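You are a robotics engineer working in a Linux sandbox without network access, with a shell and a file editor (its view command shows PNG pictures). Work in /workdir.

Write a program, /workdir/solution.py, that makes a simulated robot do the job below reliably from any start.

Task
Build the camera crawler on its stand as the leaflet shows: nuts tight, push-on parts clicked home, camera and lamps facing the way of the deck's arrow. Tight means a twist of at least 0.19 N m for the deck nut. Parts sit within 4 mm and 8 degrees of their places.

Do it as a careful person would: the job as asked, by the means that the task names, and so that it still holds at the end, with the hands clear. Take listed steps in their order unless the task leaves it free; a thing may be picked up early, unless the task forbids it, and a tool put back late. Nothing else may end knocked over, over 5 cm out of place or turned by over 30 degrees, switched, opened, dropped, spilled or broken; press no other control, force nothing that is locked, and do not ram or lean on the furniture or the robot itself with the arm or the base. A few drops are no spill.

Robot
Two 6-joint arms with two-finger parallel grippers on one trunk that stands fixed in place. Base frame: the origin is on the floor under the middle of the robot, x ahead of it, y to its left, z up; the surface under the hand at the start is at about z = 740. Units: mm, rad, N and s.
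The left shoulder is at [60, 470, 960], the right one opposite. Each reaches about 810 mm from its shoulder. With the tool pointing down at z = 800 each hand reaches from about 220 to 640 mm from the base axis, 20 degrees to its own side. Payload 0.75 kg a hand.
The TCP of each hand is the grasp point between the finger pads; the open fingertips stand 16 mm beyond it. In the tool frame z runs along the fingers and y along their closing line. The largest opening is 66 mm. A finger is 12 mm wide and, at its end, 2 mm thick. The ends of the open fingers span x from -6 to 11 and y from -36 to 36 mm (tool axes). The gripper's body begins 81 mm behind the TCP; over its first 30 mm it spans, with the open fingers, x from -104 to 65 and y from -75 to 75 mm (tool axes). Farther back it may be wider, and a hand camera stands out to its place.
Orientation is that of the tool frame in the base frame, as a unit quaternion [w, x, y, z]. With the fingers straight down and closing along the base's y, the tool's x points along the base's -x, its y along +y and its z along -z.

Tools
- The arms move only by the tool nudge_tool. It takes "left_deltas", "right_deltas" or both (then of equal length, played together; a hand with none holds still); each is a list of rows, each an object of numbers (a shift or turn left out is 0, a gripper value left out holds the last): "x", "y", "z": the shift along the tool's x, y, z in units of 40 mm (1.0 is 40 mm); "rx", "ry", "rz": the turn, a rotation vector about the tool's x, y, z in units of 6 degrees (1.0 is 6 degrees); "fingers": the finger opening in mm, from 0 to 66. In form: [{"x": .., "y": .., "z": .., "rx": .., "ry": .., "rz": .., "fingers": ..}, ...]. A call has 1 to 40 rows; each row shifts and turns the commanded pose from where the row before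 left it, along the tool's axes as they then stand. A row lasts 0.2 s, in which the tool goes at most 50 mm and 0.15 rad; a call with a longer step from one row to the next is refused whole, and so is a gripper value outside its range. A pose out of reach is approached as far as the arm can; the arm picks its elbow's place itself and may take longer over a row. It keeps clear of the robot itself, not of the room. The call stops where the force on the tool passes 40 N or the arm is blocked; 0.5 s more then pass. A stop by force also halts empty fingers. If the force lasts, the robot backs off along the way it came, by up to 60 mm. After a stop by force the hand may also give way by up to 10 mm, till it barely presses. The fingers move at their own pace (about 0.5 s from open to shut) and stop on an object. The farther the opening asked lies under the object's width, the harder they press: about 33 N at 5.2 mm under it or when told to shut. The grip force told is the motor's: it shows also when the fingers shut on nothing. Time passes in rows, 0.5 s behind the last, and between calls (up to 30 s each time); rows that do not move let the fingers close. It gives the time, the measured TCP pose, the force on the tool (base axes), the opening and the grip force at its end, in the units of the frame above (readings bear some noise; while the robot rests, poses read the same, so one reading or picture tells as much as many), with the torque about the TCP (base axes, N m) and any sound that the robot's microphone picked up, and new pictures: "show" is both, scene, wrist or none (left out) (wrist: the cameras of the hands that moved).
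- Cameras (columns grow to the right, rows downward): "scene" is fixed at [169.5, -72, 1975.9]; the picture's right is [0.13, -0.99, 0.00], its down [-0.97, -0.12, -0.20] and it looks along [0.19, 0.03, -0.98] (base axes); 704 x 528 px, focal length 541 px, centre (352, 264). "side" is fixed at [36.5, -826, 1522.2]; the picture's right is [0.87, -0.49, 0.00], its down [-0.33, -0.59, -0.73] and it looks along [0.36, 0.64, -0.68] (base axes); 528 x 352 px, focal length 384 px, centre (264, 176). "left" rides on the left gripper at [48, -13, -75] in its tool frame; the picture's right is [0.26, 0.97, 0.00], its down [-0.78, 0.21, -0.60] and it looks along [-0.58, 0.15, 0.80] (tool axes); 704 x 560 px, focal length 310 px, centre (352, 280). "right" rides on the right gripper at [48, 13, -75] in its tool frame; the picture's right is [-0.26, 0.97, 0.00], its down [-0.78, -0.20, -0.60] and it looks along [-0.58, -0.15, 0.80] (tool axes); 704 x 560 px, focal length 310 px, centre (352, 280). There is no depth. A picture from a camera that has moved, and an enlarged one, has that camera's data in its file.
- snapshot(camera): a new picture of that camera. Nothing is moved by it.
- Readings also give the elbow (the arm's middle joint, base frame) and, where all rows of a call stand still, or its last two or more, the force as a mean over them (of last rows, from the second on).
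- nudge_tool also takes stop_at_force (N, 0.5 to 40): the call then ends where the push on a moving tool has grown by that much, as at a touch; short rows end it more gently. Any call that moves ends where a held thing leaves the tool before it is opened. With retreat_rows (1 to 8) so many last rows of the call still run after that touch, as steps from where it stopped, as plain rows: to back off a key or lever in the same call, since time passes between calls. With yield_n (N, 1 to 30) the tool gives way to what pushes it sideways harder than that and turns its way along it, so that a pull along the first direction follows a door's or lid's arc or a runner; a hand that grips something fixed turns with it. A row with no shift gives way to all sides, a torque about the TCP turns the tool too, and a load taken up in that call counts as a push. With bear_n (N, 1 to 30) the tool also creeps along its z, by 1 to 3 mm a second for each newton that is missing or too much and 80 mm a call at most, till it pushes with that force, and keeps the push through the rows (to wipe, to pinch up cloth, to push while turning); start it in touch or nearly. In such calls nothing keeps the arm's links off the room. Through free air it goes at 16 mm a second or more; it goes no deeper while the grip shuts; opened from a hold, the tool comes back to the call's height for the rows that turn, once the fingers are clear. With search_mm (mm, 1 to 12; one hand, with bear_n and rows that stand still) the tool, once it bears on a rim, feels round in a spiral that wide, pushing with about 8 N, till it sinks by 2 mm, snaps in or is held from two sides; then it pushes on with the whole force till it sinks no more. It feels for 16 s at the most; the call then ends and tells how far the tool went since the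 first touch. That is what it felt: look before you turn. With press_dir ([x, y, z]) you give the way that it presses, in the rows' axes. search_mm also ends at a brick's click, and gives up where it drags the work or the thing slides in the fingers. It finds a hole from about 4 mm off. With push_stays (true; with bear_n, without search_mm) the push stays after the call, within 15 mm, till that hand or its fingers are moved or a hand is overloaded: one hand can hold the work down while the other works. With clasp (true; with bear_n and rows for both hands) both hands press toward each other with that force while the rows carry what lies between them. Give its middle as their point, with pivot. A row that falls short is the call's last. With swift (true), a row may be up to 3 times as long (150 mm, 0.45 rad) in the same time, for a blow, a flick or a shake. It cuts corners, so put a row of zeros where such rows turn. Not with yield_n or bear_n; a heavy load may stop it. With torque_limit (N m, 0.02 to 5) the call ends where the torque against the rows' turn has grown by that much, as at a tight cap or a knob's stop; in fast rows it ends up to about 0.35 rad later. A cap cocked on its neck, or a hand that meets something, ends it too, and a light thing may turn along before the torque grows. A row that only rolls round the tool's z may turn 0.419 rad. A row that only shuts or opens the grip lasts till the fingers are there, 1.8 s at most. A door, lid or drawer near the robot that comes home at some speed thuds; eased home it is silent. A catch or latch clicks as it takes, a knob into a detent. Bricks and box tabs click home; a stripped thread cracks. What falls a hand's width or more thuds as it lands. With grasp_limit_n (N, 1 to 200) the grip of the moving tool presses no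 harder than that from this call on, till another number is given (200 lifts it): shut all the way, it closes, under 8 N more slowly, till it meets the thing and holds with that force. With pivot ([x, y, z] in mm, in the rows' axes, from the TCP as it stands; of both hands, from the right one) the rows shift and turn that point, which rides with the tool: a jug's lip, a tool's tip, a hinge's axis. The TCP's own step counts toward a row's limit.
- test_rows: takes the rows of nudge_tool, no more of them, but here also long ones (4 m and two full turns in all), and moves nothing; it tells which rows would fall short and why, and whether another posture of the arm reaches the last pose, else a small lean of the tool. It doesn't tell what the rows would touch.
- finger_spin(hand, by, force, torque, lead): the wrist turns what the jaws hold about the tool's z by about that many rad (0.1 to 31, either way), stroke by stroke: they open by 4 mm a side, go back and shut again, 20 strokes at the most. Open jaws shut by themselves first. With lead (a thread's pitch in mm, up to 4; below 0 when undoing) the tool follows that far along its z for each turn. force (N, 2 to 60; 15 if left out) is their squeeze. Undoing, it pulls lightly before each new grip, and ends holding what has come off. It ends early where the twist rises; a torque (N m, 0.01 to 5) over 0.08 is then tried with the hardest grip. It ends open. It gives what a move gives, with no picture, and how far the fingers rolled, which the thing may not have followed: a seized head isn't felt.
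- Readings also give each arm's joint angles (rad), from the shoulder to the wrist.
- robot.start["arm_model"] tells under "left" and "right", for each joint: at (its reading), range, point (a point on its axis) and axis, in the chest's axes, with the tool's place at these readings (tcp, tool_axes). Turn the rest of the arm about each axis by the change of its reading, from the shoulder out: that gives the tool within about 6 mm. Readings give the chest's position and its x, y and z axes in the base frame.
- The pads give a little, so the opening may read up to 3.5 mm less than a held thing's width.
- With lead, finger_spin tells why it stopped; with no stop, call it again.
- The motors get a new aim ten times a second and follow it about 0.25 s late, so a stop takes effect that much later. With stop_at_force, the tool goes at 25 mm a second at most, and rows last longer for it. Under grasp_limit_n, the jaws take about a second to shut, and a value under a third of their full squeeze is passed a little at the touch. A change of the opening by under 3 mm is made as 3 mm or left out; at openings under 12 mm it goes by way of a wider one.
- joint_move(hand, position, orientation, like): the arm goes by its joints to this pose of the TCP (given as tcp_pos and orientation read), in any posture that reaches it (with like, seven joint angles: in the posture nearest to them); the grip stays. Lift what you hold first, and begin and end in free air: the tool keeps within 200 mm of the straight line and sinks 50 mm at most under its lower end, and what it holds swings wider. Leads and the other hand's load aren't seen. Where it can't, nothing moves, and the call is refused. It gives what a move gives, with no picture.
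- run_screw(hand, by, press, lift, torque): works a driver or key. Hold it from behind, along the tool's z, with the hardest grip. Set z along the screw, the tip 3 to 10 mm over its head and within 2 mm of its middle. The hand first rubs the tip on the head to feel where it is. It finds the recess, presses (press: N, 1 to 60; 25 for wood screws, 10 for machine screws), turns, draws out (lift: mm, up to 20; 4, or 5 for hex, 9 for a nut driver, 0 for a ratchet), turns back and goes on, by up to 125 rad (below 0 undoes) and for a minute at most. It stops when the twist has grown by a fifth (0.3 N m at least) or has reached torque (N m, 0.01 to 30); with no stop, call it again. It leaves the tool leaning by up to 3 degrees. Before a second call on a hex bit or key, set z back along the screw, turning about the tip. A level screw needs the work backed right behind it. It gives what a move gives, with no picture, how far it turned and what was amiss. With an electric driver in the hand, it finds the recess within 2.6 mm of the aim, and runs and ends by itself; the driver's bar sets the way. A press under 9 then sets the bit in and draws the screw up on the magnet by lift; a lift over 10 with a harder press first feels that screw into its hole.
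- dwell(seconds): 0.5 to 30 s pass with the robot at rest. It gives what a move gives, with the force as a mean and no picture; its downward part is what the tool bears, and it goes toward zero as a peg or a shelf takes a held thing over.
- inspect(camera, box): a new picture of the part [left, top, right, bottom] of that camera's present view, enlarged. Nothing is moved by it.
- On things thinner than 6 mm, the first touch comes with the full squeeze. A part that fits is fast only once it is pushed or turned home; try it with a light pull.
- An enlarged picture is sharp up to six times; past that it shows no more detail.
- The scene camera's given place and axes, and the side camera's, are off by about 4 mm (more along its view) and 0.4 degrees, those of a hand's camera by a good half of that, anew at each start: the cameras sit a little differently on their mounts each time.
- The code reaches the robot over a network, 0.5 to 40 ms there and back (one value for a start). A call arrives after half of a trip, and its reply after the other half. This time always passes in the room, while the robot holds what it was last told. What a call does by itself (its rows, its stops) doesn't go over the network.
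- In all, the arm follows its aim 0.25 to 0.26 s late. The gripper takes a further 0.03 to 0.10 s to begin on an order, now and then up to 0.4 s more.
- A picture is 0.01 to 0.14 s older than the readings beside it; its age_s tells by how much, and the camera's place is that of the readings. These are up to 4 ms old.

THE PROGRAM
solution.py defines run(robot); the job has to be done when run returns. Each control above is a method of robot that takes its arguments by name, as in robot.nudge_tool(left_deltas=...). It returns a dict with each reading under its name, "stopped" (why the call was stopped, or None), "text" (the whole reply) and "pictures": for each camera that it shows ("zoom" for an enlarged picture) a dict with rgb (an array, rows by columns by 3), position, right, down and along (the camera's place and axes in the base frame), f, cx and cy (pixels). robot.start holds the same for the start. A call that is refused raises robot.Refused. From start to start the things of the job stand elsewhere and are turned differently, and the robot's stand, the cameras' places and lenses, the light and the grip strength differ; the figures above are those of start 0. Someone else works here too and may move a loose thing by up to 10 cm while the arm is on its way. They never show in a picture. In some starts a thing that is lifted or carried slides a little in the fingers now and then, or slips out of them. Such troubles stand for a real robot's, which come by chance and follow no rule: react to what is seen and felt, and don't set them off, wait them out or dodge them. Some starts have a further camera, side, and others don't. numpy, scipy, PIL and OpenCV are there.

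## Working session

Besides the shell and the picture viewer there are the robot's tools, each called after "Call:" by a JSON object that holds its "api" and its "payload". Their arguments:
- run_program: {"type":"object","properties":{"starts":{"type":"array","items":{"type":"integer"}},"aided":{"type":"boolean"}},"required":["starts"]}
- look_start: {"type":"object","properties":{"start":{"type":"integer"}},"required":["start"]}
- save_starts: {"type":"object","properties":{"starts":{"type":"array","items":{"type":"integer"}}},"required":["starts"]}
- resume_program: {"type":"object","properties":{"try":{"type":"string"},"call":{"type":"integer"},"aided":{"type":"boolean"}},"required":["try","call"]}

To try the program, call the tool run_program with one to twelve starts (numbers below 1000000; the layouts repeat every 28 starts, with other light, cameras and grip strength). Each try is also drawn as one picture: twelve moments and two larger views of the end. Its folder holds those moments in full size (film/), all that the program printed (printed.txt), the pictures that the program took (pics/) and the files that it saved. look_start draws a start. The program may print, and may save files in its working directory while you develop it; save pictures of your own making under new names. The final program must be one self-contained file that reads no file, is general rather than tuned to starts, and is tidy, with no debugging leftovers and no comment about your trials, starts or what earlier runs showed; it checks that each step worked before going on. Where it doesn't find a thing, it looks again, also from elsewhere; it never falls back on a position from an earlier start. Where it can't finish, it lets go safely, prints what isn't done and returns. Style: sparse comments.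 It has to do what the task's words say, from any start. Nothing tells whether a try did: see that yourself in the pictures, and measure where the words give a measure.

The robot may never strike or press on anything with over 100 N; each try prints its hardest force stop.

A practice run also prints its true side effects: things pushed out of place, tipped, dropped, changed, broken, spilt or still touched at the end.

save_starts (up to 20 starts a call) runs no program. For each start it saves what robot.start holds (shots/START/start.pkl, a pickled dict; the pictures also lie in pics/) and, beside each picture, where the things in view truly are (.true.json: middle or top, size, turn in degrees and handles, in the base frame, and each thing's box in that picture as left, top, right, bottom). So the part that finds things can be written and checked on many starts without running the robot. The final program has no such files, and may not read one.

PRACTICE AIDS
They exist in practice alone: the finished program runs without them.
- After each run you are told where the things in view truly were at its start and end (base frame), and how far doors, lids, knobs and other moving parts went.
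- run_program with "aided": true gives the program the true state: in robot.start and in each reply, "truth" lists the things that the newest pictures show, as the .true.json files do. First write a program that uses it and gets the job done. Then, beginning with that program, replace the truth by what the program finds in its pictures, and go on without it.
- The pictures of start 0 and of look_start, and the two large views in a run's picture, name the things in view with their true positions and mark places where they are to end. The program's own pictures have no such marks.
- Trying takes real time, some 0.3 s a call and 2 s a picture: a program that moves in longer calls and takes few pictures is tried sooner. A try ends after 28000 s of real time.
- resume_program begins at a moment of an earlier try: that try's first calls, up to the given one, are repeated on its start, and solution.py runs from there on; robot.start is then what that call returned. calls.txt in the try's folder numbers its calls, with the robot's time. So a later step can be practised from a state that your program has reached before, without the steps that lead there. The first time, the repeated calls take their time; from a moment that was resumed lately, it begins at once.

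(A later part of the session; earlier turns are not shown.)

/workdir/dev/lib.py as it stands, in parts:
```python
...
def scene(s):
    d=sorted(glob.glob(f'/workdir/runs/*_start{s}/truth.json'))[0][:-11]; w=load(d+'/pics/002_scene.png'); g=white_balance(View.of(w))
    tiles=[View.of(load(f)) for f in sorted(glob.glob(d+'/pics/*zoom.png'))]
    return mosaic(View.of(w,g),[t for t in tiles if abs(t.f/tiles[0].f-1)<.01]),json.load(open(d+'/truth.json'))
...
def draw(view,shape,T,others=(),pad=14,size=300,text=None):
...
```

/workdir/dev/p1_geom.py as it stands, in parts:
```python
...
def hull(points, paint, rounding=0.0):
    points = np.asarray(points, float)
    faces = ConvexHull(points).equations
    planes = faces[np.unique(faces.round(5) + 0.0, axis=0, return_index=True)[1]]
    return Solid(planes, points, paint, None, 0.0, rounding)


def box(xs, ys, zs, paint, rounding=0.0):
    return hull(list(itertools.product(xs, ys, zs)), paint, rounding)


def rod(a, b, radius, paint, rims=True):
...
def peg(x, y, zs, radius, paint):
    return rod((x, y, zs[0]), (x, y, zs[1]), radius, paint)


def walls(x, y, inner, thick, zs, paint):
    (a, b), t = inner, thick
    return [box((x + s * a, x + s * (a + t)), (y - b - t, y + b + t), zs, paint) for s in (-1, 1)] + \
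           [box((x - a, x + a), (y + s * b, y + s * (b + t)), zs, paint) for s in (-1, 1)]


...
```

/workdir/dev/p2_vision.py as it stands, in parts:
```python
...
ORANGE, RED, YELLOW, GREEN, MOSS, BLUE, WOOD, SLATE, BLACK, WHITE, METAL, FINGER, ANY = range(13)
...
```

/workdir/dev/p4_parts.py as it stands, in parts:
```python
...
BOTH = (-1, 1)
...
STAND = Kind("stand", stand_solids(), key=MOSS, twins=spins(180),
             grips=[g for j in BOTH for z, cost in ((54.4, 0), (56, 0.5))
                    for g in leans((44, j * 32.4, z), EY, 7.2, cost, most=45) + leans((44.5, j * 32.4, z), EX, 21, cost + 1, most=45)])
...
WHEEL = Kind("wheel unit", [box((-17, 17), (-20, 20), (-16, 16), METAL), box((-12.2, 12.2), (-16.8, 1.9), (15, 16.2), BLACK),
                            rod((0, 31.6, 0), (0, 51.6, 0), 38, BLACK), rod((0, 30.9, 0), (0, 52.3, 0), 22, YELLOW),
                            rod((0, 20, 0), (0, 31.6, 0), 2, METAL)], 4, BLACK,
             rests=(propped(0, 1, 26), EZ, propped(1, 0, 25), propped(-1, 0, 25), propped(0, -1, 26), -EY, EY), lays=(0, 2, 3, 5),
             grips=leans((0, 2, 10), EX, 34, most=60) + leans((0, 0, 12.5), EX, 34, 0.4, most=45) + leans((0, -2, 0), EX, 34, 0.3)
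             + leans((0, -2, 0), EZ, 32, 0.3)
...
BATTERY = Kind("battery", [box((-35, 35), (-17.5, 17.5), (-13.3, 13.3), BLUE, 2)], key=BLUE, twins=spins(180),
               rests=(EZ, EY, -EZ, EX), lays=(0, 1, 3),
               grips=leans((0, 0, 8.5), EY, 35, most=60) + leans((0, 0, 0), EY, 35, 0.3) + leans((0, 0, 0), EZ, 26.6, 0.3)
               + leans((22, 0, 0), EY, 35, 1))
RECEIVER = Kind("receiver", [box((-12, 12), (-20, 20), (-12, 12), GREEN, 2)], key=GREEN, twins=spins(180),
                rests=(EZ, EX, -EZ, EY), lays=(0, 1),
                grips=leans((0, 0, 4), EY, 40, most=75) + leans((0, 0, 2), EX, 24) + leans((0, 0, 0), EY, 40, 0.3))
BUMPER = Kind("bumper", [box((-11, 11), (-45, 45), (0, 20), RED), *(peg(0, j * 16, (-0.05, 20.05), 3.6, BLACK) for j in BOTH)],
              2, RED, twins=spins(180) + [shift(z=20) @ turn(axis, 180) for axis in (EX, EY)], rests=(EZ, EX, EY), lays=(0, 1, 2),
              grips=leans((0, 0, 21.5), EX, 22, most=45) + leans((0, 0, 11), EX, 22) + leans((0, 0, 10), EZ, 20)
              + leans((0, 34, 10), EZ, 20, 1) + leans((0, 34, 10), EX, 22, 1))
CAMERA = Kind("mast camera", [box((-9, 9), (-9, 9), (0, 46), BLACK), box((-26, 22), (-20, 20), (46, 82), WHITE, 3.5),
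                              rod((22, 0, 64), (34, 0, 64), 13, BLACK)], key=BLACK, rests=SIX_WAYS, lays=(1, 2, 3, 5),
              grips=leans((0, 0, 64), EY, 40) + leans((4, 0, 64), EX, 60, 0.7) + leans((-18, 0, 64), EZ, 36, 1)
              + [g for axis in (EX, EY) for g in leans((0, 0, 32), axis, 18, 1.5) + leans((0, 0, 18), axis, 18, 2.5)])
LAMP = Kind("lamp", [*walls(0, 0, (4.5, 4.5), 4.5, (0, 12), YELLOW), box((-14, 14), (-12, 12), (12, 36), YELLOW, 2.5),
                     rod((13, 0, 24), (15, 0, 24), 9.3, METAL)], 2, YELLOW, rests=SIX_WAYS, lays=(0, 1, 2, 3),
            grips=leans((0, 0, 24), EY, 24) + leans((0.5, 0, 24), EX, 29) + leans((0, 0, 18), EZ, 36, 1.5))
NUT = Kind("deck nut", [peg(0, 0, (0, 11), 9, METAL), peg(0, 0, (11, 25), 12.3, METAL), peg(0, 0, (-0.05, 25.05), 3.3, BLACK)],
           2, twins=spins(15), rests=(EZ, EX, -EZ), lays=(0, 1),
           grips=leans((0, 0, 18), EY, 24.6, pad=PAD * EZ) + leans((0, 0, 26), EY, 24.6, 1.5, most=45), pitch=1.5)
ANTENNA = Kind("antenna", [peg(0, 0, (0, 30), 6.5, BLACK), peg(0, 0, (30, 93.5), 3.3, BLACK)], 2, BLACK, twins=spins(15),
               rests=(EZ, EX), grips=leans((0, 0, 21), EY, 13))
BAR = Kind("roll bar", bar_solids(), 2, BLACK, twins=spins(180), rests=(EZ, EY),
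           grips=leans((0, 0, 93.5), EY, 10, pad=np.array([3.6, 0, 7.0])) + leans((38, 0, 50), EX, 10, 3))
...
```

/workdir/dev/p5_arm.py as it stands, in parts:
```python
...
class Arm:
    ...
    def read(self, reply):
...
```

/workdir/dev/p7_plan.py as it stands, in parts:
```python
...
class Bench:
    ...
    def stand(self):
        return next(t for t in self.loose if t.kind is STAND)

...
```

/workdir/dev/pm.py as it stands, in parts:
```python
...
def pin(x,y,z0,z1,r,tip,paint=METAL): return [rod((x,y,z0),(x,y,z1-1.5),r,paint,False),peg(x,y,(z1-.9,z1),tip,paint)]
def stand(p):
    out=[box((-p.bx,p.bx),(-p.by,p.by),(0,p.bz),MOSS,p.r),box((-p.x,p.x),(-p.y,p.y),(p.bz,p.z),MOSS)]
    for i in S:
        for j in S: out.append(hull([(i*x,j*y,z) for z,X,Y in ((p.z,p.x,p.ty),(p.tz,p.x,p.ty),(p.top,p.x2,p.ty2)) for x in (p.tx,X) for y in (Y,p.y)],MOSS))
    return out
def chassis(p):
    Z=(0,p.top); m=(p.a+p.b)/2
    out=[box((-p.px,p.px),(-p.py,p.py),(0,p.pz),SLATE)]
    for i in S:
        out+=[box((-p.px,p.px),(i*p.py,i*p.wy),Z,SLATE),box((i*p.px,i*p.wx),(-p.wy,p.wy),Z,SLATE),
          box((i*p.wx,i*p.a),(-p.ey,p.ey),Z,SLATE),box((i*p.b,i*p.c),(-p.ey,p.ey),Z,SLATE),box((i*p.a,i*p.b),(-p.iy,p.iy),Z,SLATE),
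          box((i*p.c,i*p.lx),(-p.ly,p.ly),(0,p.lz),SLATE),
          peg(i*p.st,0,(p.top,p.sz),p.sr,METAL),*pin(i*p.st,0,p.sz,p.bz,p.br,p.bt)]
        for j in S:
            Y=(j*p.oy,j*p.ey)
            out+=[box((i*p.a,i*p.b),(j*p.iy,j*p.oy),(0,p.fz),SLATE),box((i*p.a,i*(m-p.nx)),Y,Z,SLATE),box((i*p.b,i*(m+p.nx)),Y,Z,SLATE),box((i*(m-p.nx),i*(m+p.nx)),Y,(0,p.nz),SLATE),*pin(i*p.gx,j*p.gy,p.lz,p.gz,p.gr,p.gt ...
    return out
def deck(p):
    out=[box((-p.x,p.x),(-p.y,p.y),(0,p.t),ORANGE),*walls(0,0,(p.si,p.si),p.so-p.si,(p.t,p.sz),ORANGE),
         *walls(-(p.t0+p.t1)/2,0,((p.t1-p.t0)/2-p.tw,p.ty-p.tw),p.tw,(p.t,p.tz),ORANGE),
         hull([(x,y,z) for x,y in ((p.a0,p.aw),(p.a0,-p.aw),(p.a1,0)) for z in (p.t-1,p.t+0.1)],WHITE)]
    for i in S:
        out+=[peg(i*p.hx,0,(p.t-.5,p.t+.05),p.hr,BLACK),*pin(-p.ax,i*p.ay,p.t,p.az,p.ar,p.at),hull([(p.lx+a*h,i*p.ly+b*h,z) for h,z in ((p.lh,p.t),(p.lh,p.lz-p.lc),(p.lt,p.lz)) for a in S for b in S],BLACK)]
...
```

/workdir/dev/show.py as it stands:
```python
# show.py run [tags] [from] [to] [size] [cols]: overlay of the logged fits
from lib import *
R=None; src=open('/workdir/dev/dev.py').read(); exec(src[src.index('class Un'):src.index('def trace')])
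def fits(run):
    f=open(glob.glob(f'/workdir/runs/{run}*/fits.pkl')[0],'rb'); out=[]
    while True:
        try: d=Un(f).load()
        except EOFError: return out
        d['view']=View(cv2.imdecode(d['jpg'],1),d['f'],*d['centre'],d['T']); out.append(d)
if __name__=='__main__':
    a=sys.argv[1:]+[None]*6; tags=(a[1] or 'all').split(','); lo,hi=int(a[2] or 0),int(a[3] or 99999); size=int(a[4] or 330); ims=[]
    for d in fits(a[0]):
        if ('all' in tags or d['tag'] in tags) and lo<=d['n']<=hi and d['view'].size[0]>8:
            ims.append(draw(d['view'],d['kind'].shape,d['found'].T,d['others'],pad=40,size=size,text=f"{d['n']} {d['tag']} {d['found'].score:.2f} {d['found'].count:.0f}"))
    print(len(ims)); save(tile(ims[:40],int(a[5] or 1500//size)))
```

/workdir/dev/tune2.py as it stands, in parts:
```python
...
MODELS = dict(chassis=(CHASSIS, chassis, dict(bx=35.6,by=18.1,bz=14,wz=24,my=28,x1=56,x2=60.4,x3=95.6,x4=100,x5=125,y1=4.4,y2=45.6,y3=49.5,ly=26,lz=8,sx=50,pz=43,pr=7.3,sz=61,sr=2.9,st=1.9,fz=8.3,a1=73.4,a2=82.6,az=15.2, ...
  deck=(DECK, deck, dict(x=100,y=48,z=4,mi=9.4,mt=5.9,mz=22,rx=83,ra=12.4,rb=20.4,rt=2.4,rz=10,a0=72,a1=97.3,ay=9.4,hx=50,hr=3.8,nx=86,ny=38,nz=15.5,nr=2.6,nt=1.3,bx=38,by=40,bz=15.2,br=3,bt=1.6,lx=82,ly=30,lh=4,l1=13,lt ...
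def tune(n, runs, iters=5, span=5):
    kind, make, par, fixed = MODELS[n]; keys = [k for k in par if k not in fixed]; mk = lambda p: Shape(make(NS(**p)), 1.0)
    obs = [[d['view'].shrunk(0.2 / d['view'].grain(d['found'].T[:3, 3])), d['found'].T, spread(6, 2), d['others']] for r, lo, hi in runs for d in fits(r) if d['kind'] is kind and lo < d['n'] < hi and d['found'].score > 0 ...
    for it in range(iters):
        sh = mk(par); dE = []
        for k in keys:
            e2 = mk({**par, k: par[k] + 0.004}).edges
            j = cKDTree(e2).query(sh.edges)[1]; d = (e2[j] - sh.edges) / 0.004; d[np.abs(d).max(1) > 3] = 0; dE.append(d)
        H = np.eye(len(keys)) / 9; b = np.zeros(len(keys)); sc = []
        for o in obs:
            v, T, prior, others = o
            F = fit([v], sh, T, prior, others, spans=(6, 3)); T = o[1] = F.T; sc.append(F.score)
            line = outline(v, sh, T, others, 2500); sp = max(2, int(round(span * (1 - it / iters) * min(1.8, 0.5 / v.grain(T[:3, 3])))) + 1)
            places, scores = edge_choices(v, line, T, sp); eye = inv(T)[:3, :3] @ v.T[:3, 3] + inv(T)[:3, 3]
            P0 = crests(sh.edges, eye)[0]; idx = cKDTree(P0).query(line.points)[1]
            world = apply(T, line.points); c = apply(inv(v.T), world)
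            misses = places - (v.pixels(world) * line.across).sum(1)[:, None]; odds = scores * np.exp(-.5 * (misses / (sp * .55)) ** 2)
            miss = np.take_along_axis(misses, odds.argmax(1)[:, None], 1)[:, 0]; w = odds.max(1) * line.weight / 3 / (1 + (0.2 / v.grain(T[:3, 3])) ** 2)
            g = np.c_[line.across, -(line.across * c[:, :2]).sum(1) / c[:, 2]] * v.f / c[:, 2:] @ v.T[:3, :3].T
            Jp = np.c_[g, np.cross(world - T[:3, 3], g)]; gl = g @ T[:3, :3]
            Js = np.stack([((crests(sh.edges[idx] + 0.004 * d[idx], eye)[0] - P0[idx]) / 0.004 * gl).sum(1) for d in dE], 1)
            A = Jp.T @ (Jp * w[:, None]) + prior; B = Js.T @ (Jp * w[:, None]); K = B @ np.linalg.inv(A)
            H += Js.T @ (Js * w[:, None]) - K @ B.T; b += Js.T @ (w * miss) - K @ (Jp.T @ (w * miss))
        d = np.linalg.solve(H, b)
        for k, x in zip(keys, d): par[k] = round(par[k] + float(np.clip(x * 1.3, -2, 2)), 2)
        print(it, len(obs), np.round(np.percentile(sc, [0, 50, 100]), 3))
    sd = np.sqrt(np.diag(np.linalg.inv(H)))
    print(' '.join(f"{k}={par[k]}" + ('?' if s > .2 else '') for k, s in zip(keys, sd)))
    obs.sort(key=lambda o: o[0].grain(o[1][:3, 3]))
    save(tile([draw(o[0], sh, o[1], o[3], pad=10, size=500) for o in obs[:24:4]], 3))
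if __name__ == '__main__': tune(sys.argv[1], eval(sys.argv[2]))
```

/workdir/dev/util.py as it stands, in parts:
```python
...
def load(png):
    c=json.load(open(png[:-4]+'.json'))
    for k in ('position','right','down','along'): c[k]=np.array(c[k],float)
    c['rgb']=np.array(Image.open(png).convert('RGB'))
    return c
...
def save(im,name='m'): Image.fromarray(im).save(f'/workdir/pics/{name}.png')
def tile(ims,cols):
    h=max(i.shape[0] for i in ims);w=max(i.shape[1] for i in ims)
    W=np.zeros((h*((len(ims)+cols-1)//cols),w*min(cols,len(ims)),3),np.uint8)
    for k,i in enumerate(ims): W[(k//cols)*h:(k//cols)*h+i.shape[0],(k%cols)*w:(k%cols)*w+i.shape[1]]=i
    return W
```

View /workdir/pics/m.png

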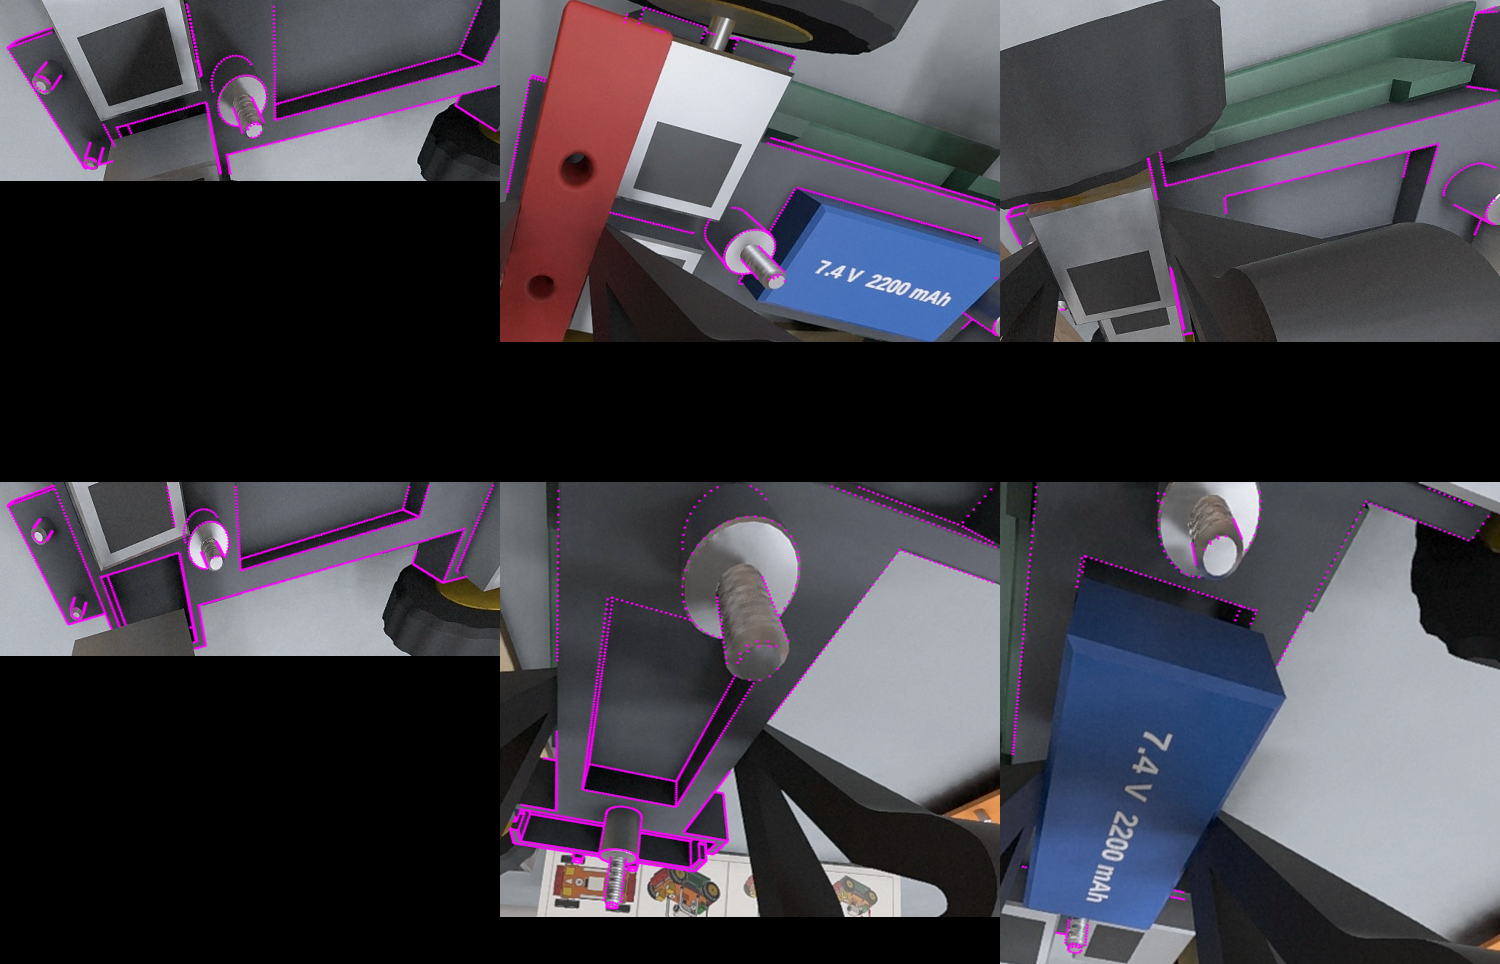

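```bash
cd /workdir/dev; python3 - <<'E'
s=open('tune2.py').read()
s=s.replace('''def tune(n''','''def stand(p):
    solids = [box((-p.x, p.x), (-p.y, p.y), (0, p.z), MOSS, 2), box((-p.bx, p.bx), (-p.by, p.by), (p.z, p.bz), MOSS)]
    for i, j in itertools.product(BOTH, BOTH):
        levels = ((p.bz, p.e, p.f), (p.z1, p.e, p.f), (p.z2, p.e2, p.f2))
        solids.append(hull([(i * x, j * y, z) for z, end, face in levels for x in (p.t0, end) for y in (face, p.ty)], MOSS))
    return solids
def bar(p):
    half = [(p.x, 0, p.z)] + [(p.x - p.r + p.r * np.cos(a), 0, p.h - p.r + p.r * np.sin(a)) for a in np.linspace(0, np.pi / 2, 4)]
    path = half + [(-x, y, z) for x, y, z in half[::-1]]
    return [peg(i * p.x, 0, (0, p.z), p.fr, BLACK) for i in BOTH] + [rod(a, b, p.tr, METAL, False) for a, b in zip(path, path[1:])]
MODELS.update(stand=(STAND, stand, dict(x=85,y=48,z=12,bx=55,by=36,bz=46,e=55.01,f=28.8,z1=52,z2=56,e2=53.5,f2=31,t0=34,ty=36.01), ("x", "z2")),
  bar=(BAR, bar, dict(x=38,z=19,r=17,h=93.5,fr=6.9,tr=5), ("x",)),
  wheel=(WHEEL, lambda p: [box((-p.x, p.x), (-p.y0, p.y1), (-p.z0, p.z1), METAL), box((-p.lx, p.lx), (-p.l0, p.l1), (15, p.z1 + .2), BLACK), rod((0, p.t0, 0), (0, p.t1, 0), p.r, BLACK), rod((0, p.h0, 0), (0, p.h1, 0), p.hr, YELLOW), rod((0, p.y1, 0), (0, p.t0, 0), p.ar, METAL)],
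        dict(x=17,y0=20,y1=20,z0=16,z1=16,lx=12.2,l0=16.8,l1=1.9,t0=31.6,t1=51.6,r=38,h0=30.9,h1=52.3,hr=22,ar=2), ("x", "y1")),
  battery=(BATTERY, lambda p: [box((-p.x, p.x), (-p.y, p.y), (-p.z, p.z), BLUE, p.r)], dict(x=35,y=17.5,z=13.3,r=2), ("x",)),
  receiver=(RECEIVER, lambda p: [box((-p.x, p.x), (-p.y, p.y), (-p.z, p.z), GREEN, p.r)], dict(x=12,y=20,z=12,r=2), ("y",)),
  bumper=(BUMPER, lambda p: [box((-p.x, p.x), (-45, 45), (0, p.z), RED, p.r), *(peg(0, j * p.hy, (-0.05, p.z + .05), p.hr, BLACK) for j in BOTH)], dict(x=11,z=20,r=0.5,hy=16,hr=3.6), ()),
  camera=(CAMERA, lambda p: [box((-p.m, p.m), (-p.m, p.m), (0, p.z0), BLACK), box((-p.x0, p.x1), (-p.y, p.y), (p.z0, p.z1), WHITE, p.r), rod((p.x1, 0, p.lz), (p.lx, 0, p.lz), p.lr, BLACK)], dict(m=9,z0=46,z1=82,x0=26,x1=22,y=20,r=3.5,lz=64,lx=34,lr=13), ("z1",)),
  lamp=(LAMP, lambda p: [*walls(0, 0, (p.i, p.i), p.o - p.i, (0, p.z0), YELLOW), box((-p.x0, p.x1), (-p.y, p.y), (p.z0, p.z1), YELLOW, p.r), rod((p.x1 - 1, 0, p.lz), (p.lx, 0, p.lz), p.lr, METAL)], dict(i=4.5,o=9,z0=12,z1=36,x0=14,x1=14,y=12,r=2.5,lz=24,lx=15,lr=9.3), ("y",)),
  nut=(NUT, lambda p: [peg(0, 0, (0, p.z0), p.r0, METAL), peg(0, 0, (p.z0, p.z1), p.r1, METAL), peg(0, 0, (-0.05, p.z1 + .05), p.h, BLACK)], dict(z0=11,z1=25,r0=9,r1=12.3,h=3.3), ("z1",)),
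  antenna=(ANTENNA, lambda p: [peg(0, 0, (0, p.z0), p.r0, BLACK), peg(0, 0, (p.z0, p.z1), p.r1, BLACK)], dict(z0=30,z1=93.5,r0=6.5,r1=3.3), ("r0",)))
def tune(n''',1)
s=s.replace("d['found'].count > 60","d['found'].count > 25").replace("        print(it, len(obs), np.round(np.percentile(sc, [0, 50, 100]), 3))","        if it in (0, iters - 1): print(n, len(obs), np.round(np.percentile(sc, [0, 50, 100]), 2), end=' ')")
s=s.replace('''    save(tile([draw(o[0], sh, o[1], o[3], pad=10, size=500) for o in obs[:24:4]], 3))
if __name__ == '__main__': tune(sys.argv[1], eval(sys.argv[2]))''','''    return [draw(o[0], sh, o[1], o[3], pad=25, size=330) for o in obs[:8:2]]
fits = lru_cache(fits)
if __name__ == '__main__': save(tile([im for n in sys.argv[1].split(',') for im in tune(n, eval(sys.argv[2]))], 4))''')
open('tune2.py','w').write(s)
E
time python3 tune2.py deck,stand,camera,lamp,nut "[('024_start12',0,999),('029_start12',0,590),('023_start12',0,999),('017_start12',0,999)]"; cp ../pics/m.png ../pics/m2.png;  python3 tune2.py bar,wheel,battery,receiver,bumper,antenna "[('024_start12',0,999),('029_start12',0,999),('023_start12',0,999)]"
```

```text
deck 23 [0.42 0.49 0.65] deck 23 [0.4  0.5  0.66] y=47.9 z=3.64 mi=9.44 mt=5.82 mz=21.54 rx=83.08 ra=12.53 rb=20.53 rt=2.24 rz=9.64 a0=72.11 a1=96.46 ay=9.14 hx=49.69 hr=3.6 nx=86.89? ny=38.24 nz=14.98 nr=1.9 nt=0.27? bx=38.04 by=40.18 bz=14.73 br=2.78 bt=1.35 lx=81.81 ly=29.95 lh=3.57 l1=14.23 lt=2.08? l2=14.75?
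stand 12 [0.38 0.42 0.46] stand 12 [0.4  0.45 0.52] y=47.97 z=12.39 bx=55.34 by=35.54 bz=45.69 e=55.32 f=28.82 z1=52.3? e2=53.59 f2=30.97 t0=34.06 ty=35.81
camera 4 [0.57 0.76 0.81] camera 4 [0.58 0.76 0.83] m=9.15 z0=45.67? x0=26.38? x1=22.36 y=20.25 r=3.45? lz=63.79? lx=34.39? lr=13.19
lamp 21 [0.45 0.61 0.78] lamp 21 [0.53 0.62 0.84] i=4.26? o=9.03 z0=12.48 z1=36.24 x0=13.92 x1=14.22 r=2.77 lz=24.18? lx=14.7 lr=9.59
nut 11 [0.43 0.71 0.86] nut 11 [0.43 0.71 0.86] z0=11.51? r0=8.67? r1=12.23 h=3.35
bar 6 [0.5  0.72 0.81] bar 6 [0.52 0.73 0.79] z=14.76? r=16.24? h=90.85? fr=6.94 tr=4.98
wheel 45 [0.41 0.62 0.71] wheel 45 [0.49 0.6  0.75] y0=19.86 z0=13.08 z1=15.46 lx=12.1 l0=16.68 l1=1.91 t0=31.36 t1=52.11 r=37.89 h0=28.41 h1=53.06 hr=21.73 ar=1.46
battery 10 [0.57 0.74 0.88] battery 10 [0.56 0.75 0.96] y=17.49 z=11.99 r=-0.11?
receiver 7 [0.47 0.8  0.99] receiver 7 [0.47 0.8  0.99] x=12.01 z=10.04? r=-0.13?
bumper 17 [0.48 0.69 0.8 ] bumper 17 [0.54 0.77 0.86] x=10.88 z=20.7? r=1.37? hy=17.51 hr=2.06
antenna 4 [0.42 0.54 0.63] antenna 4 [0.44 0.54 0.65] z0=30.6? z1=92.14? r1=3.34
real	0m27.766s
user	0m36.450s
sys	0m0.667s
```

View /workdir/pics/m2.png

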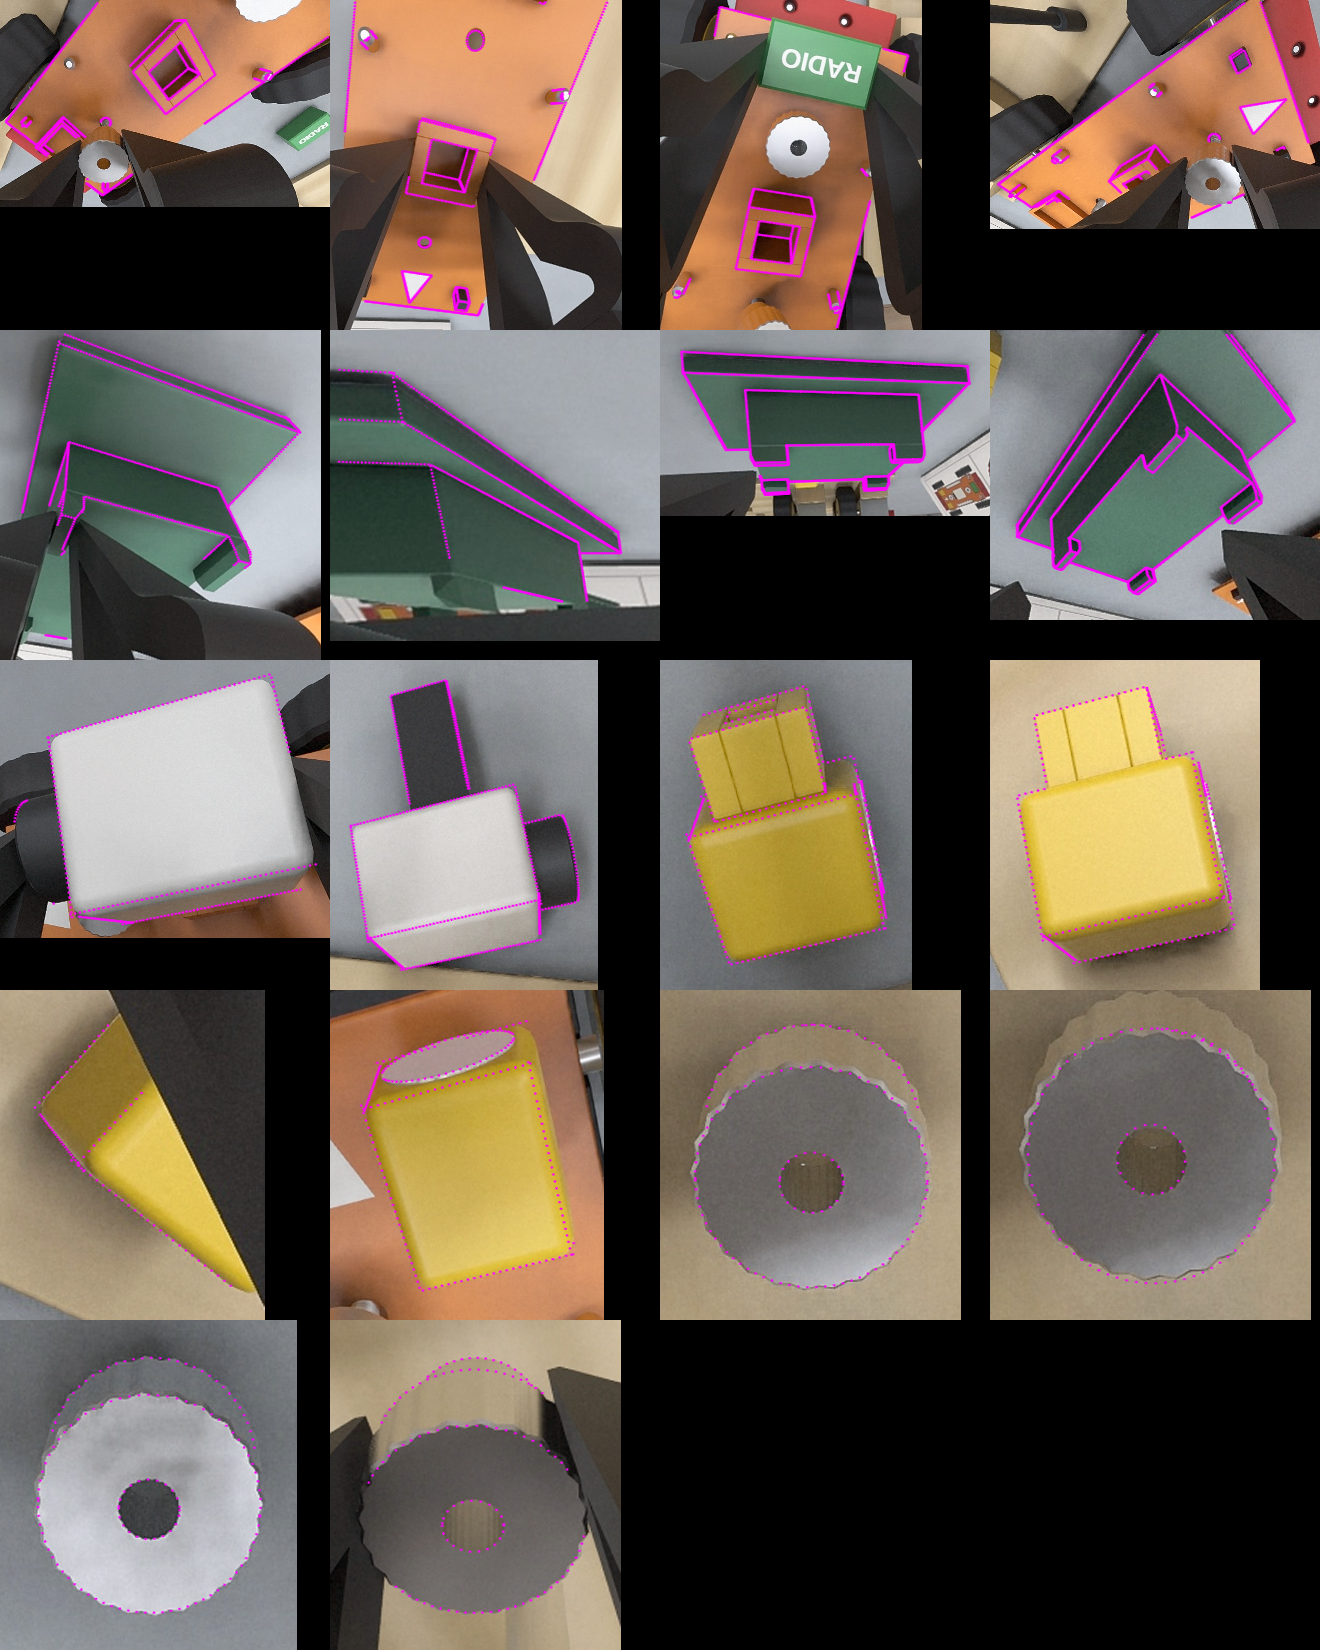

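View /workdir/pics/m.png

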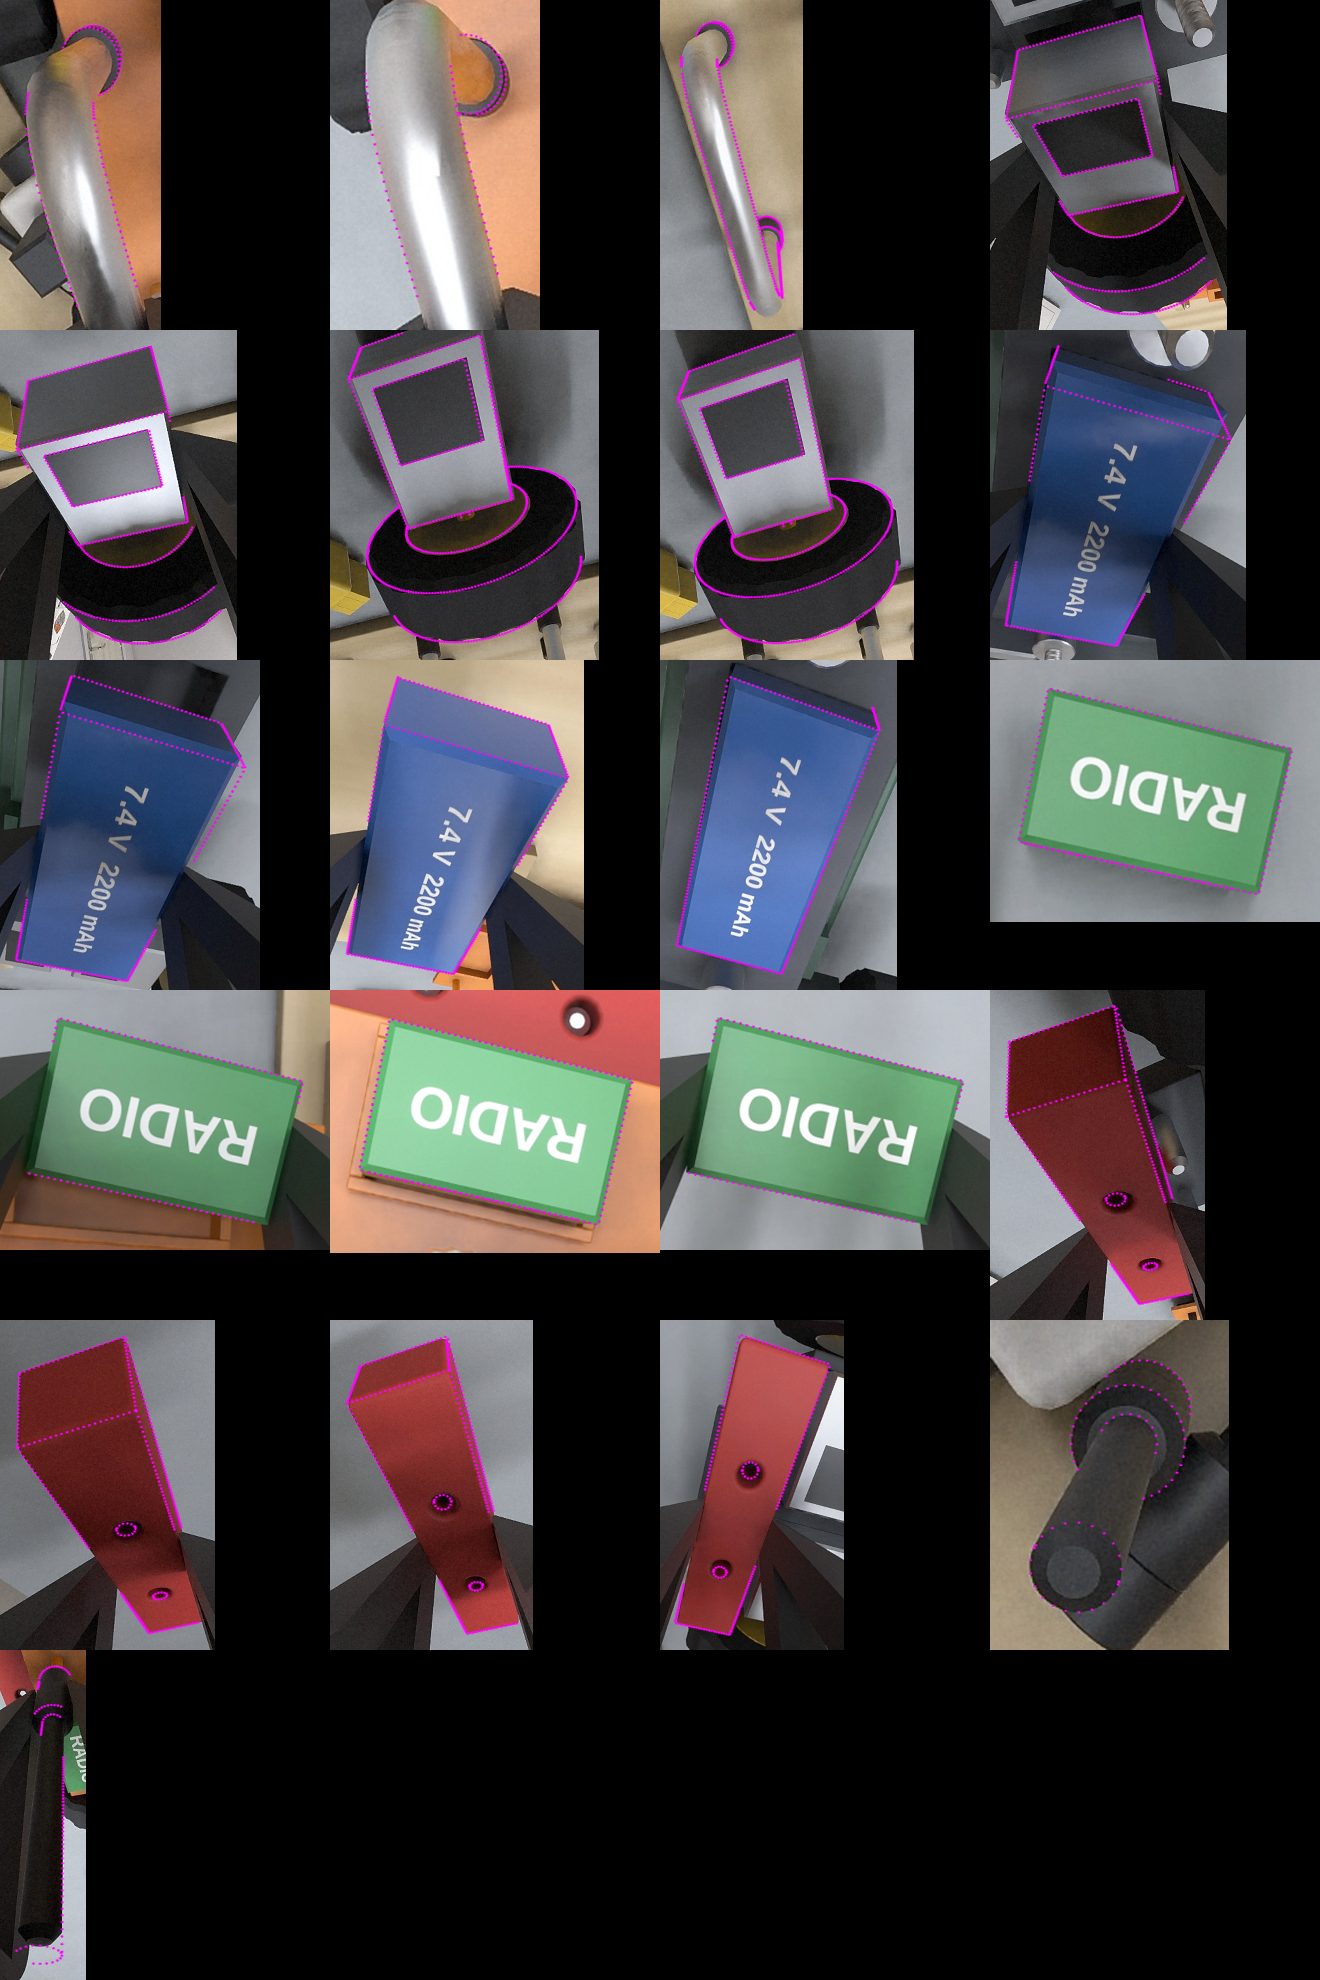

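```bash
cd /workdir/dev; python3 - <<'E'
s=open('tune2.py').read()
s=s.replace("def tune(n",'''def capped(p, paint): return [hull([(i * (p.x - c), j * (p.y - c), z) for c, z in ((0, -p.z), (0, p.z - p.h), (p.c, p.z)) for i in BOTH for j in BOTH], paint)]
MODELS.update(battery=(BATTERY, lambda p: capped(p, BLUE), dict(x=35,y=17.5,z=13.5,h=2,c=2), ("x",)), receiver=(RECEIVER, lambda p: capped(p, GREEN), dict(x=12,y=20,z=12,h=1.5,c=1.5), ("y", "z")))
def tune(n''',1).replace("d['found'].score > 0.42","d['found'].score > 0.42 and not (r[:3] == '029' and 450 < d['n'] < 470)")
open('tune2.py','w').write(s)
E
python3 tune2.py battery,receiver "[('024_start12',0,999),('029_start12',0,999),('023_start12',0,999)]"
```

```text
battery 8 [0.61 0.64 0.77] battery 8 [0.69 0.72 0.94] y=17.53 z=12.68 h=1.64 c=1.49
receiver 7 [0.63 0.79 0.91] receiver 7 [0.66 0.86 0.97] x=12.02 h=1.62? c=1.24
```

```bash
cd /workdir/dev; python3 - <<'E'
import json,glob,collections
c=collections.Counter()
for s in range(28):
    for t in json.load(open(glob.glob(f'../shots/{s}/pics/*scene.true.json')[0]))['things']:
        if t['name'] in ('drive wheel unit','deck nut','roll bar','radio receiver','battery pack','crawler bumper','mast camera'): c[t['name'],t['tilt'],t['centre'][2]]+=1
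print(sorted(c.items()))
E
grep "fit look wheel" ../runs/0{24,29}_start12/log.txt | cut -c1-140 | head -12
```

```text
[(('battery pack', 0, 762.0), 26), (('battery pack', 11, 760.0), 1), (('battery pack', 13, 761.0), 1), (('crawler bumper', 0, 750.0), 29), (('crawler bumper', 0, 759.0), 23), (('crawler bumper', 7, 755.0), 1), (('crawler bumper', 9, 757.0), 1), (('crawler bumper', 10, 758.0), 1), (('crawler bumper', 19, 756.0), 1), (('deck nut', 0, 752.0), 43), (('deck nut', 0, 761.0), 12), (('deck nut', 90, 752.0), 1), (('drive wheel unit', 0, 787.0), 69), (('drive wheel unit', 1, 778.0), 1), (('drive wheel unit', 17, 772.0), 4), (('drive wheel unit', 25, 768.0), 1), (('drive wheel unit', 26, 768.0), 25), (('drive wheel unit', 26, 777.0), 1), (('drive wheel unit', 30, 769.0), 1), (('drive wheel unit', 32, 770.0), 2), (('drive wheel unit', 34, 771.0), 2), (('drive wheel unit', 34, 772.0), 1), (('drive wheel unit', 61, 775.0), 1), (('drive wheel unit', 90, 769.0), 3), (('drive wheel unit', 156, 769.0), 1), (('mast camera', 76, 759.0), 1), (('mast camera', 78, 761.0), 1), (('mast camera', 86, 763.0), 2), (('mast camera', 87, 764.0), 1), (('mast camera', 90, 760.0), 16), (('mast camera', 90, 761.0), 1), (('mast camera', 90, 763.0), 1), (('mast camera', 90, 769.0), 4), (('mast camera', 98, 769.0), 1), (('radio receiver', 0, 752.0), 18), (('radio receiver', 0, 761.0), 8), (('radio receiver', 19, 757.0), 1), (('radio receiver', 23, 759.0), 1), (('roll bar', 0, 799.0), 56)]
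../runs/024_start12/log.txt:[130] fit look wheel unit 0.57 192 [-2.4 -0.8 -0.4  0.1  0.1 -0.5] at [ 495.8 -151.7  786.2] [ 0.6 -0.2  0.   0.
../runs/024_start12/log.txt:[253] fit look wheel unit 0.64 191 [-0.4 -0.6 -0.2  0.1 -0.4  0.1] at [ 585.7 -239.8  786.4] [ 0.6 -0.3  0.   0.
../runs/024_start12/log.txt:[289] fit look wheel unit 0.66 211 [-2.1 -1.  -0.1  0.1 -0.3 -1.4] at [ 495.8 -239.4  786.5] [ 0.6 -0.3  0.   0.
../runs/024_start12/log.txt:[322] fit look wheel unit 0.60 241 [ 0.4  0.6 -3.5 -0.   0.5 -0.1] at [ 468.9 -491.4  759.6] [ 3.6 -0.2  0.   0.
../runs/024_start12/log.txt:[351] fit look wheel unit 0.53 200 [-0.5 -1.1 -0.2  0.1 -0.  -0.2] at [ 585.7 -152.   786.4] [ 0.6 -0.2  0.   0.
../runs/024_start12/log.txt:[376] fit look wheel unit 0.70 249 [ 2.6  1.8 -5.  -1.9  1.3  0.2] at [ 456.6 -504.7  758.1] [ 3.6 -0.2  0.   0.
../runs/024_start12/log.txt:[378] fit look wheel unit 0.71 243 [ 0.2  0.8 -0.6  0.7 -0.6 -0.2] at [ 456.8 -503.9  757.5] [ 4.6 -0.2  0.   0.
../runs/029_start12/log.txt:[254] fit look wheel unit 0.64 192 [-0.5 -0.7 -0.2  0.  -0.4  0.1] at [ 585.6 -239.9  786.4] [ 0.6 -0.3  0.   0.
../runs/029_start12/log.txt:[272] fit look wheel unit 0.65 208 [ 0.3  0.3  0.1 -0.   0.2 -0. ] at [ 585.9 -239.6  786.5] [ 1.6 -0.3  0.   0.
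../runs/029_start12/log.txt:[307] fit look wheel unit 0.66 192 [-2.3 -1.1 -0.1  0.1 -0.5 -1.4] at [ 495.6 -239.5  786.5] [ 0.6 -0.3  0.   0.
../runs/029_start12/log.txt:[342] fit look wheel unit 0.63 241 [ 0.2  0.7 -6.6 -0.8  2.8  0.1] at [ 468.7 -491.3  756.6] [ 3.6 -0.2  0.   0.
../runs/029_start12/log.txt:[344] fit look wheel unit 0.56 268 [ 0.  -0.   3.   1.1 -2.  -0.4] at [ 468.8 -491.3  759.6] [ 4.6 -0.2  0.   0.
```

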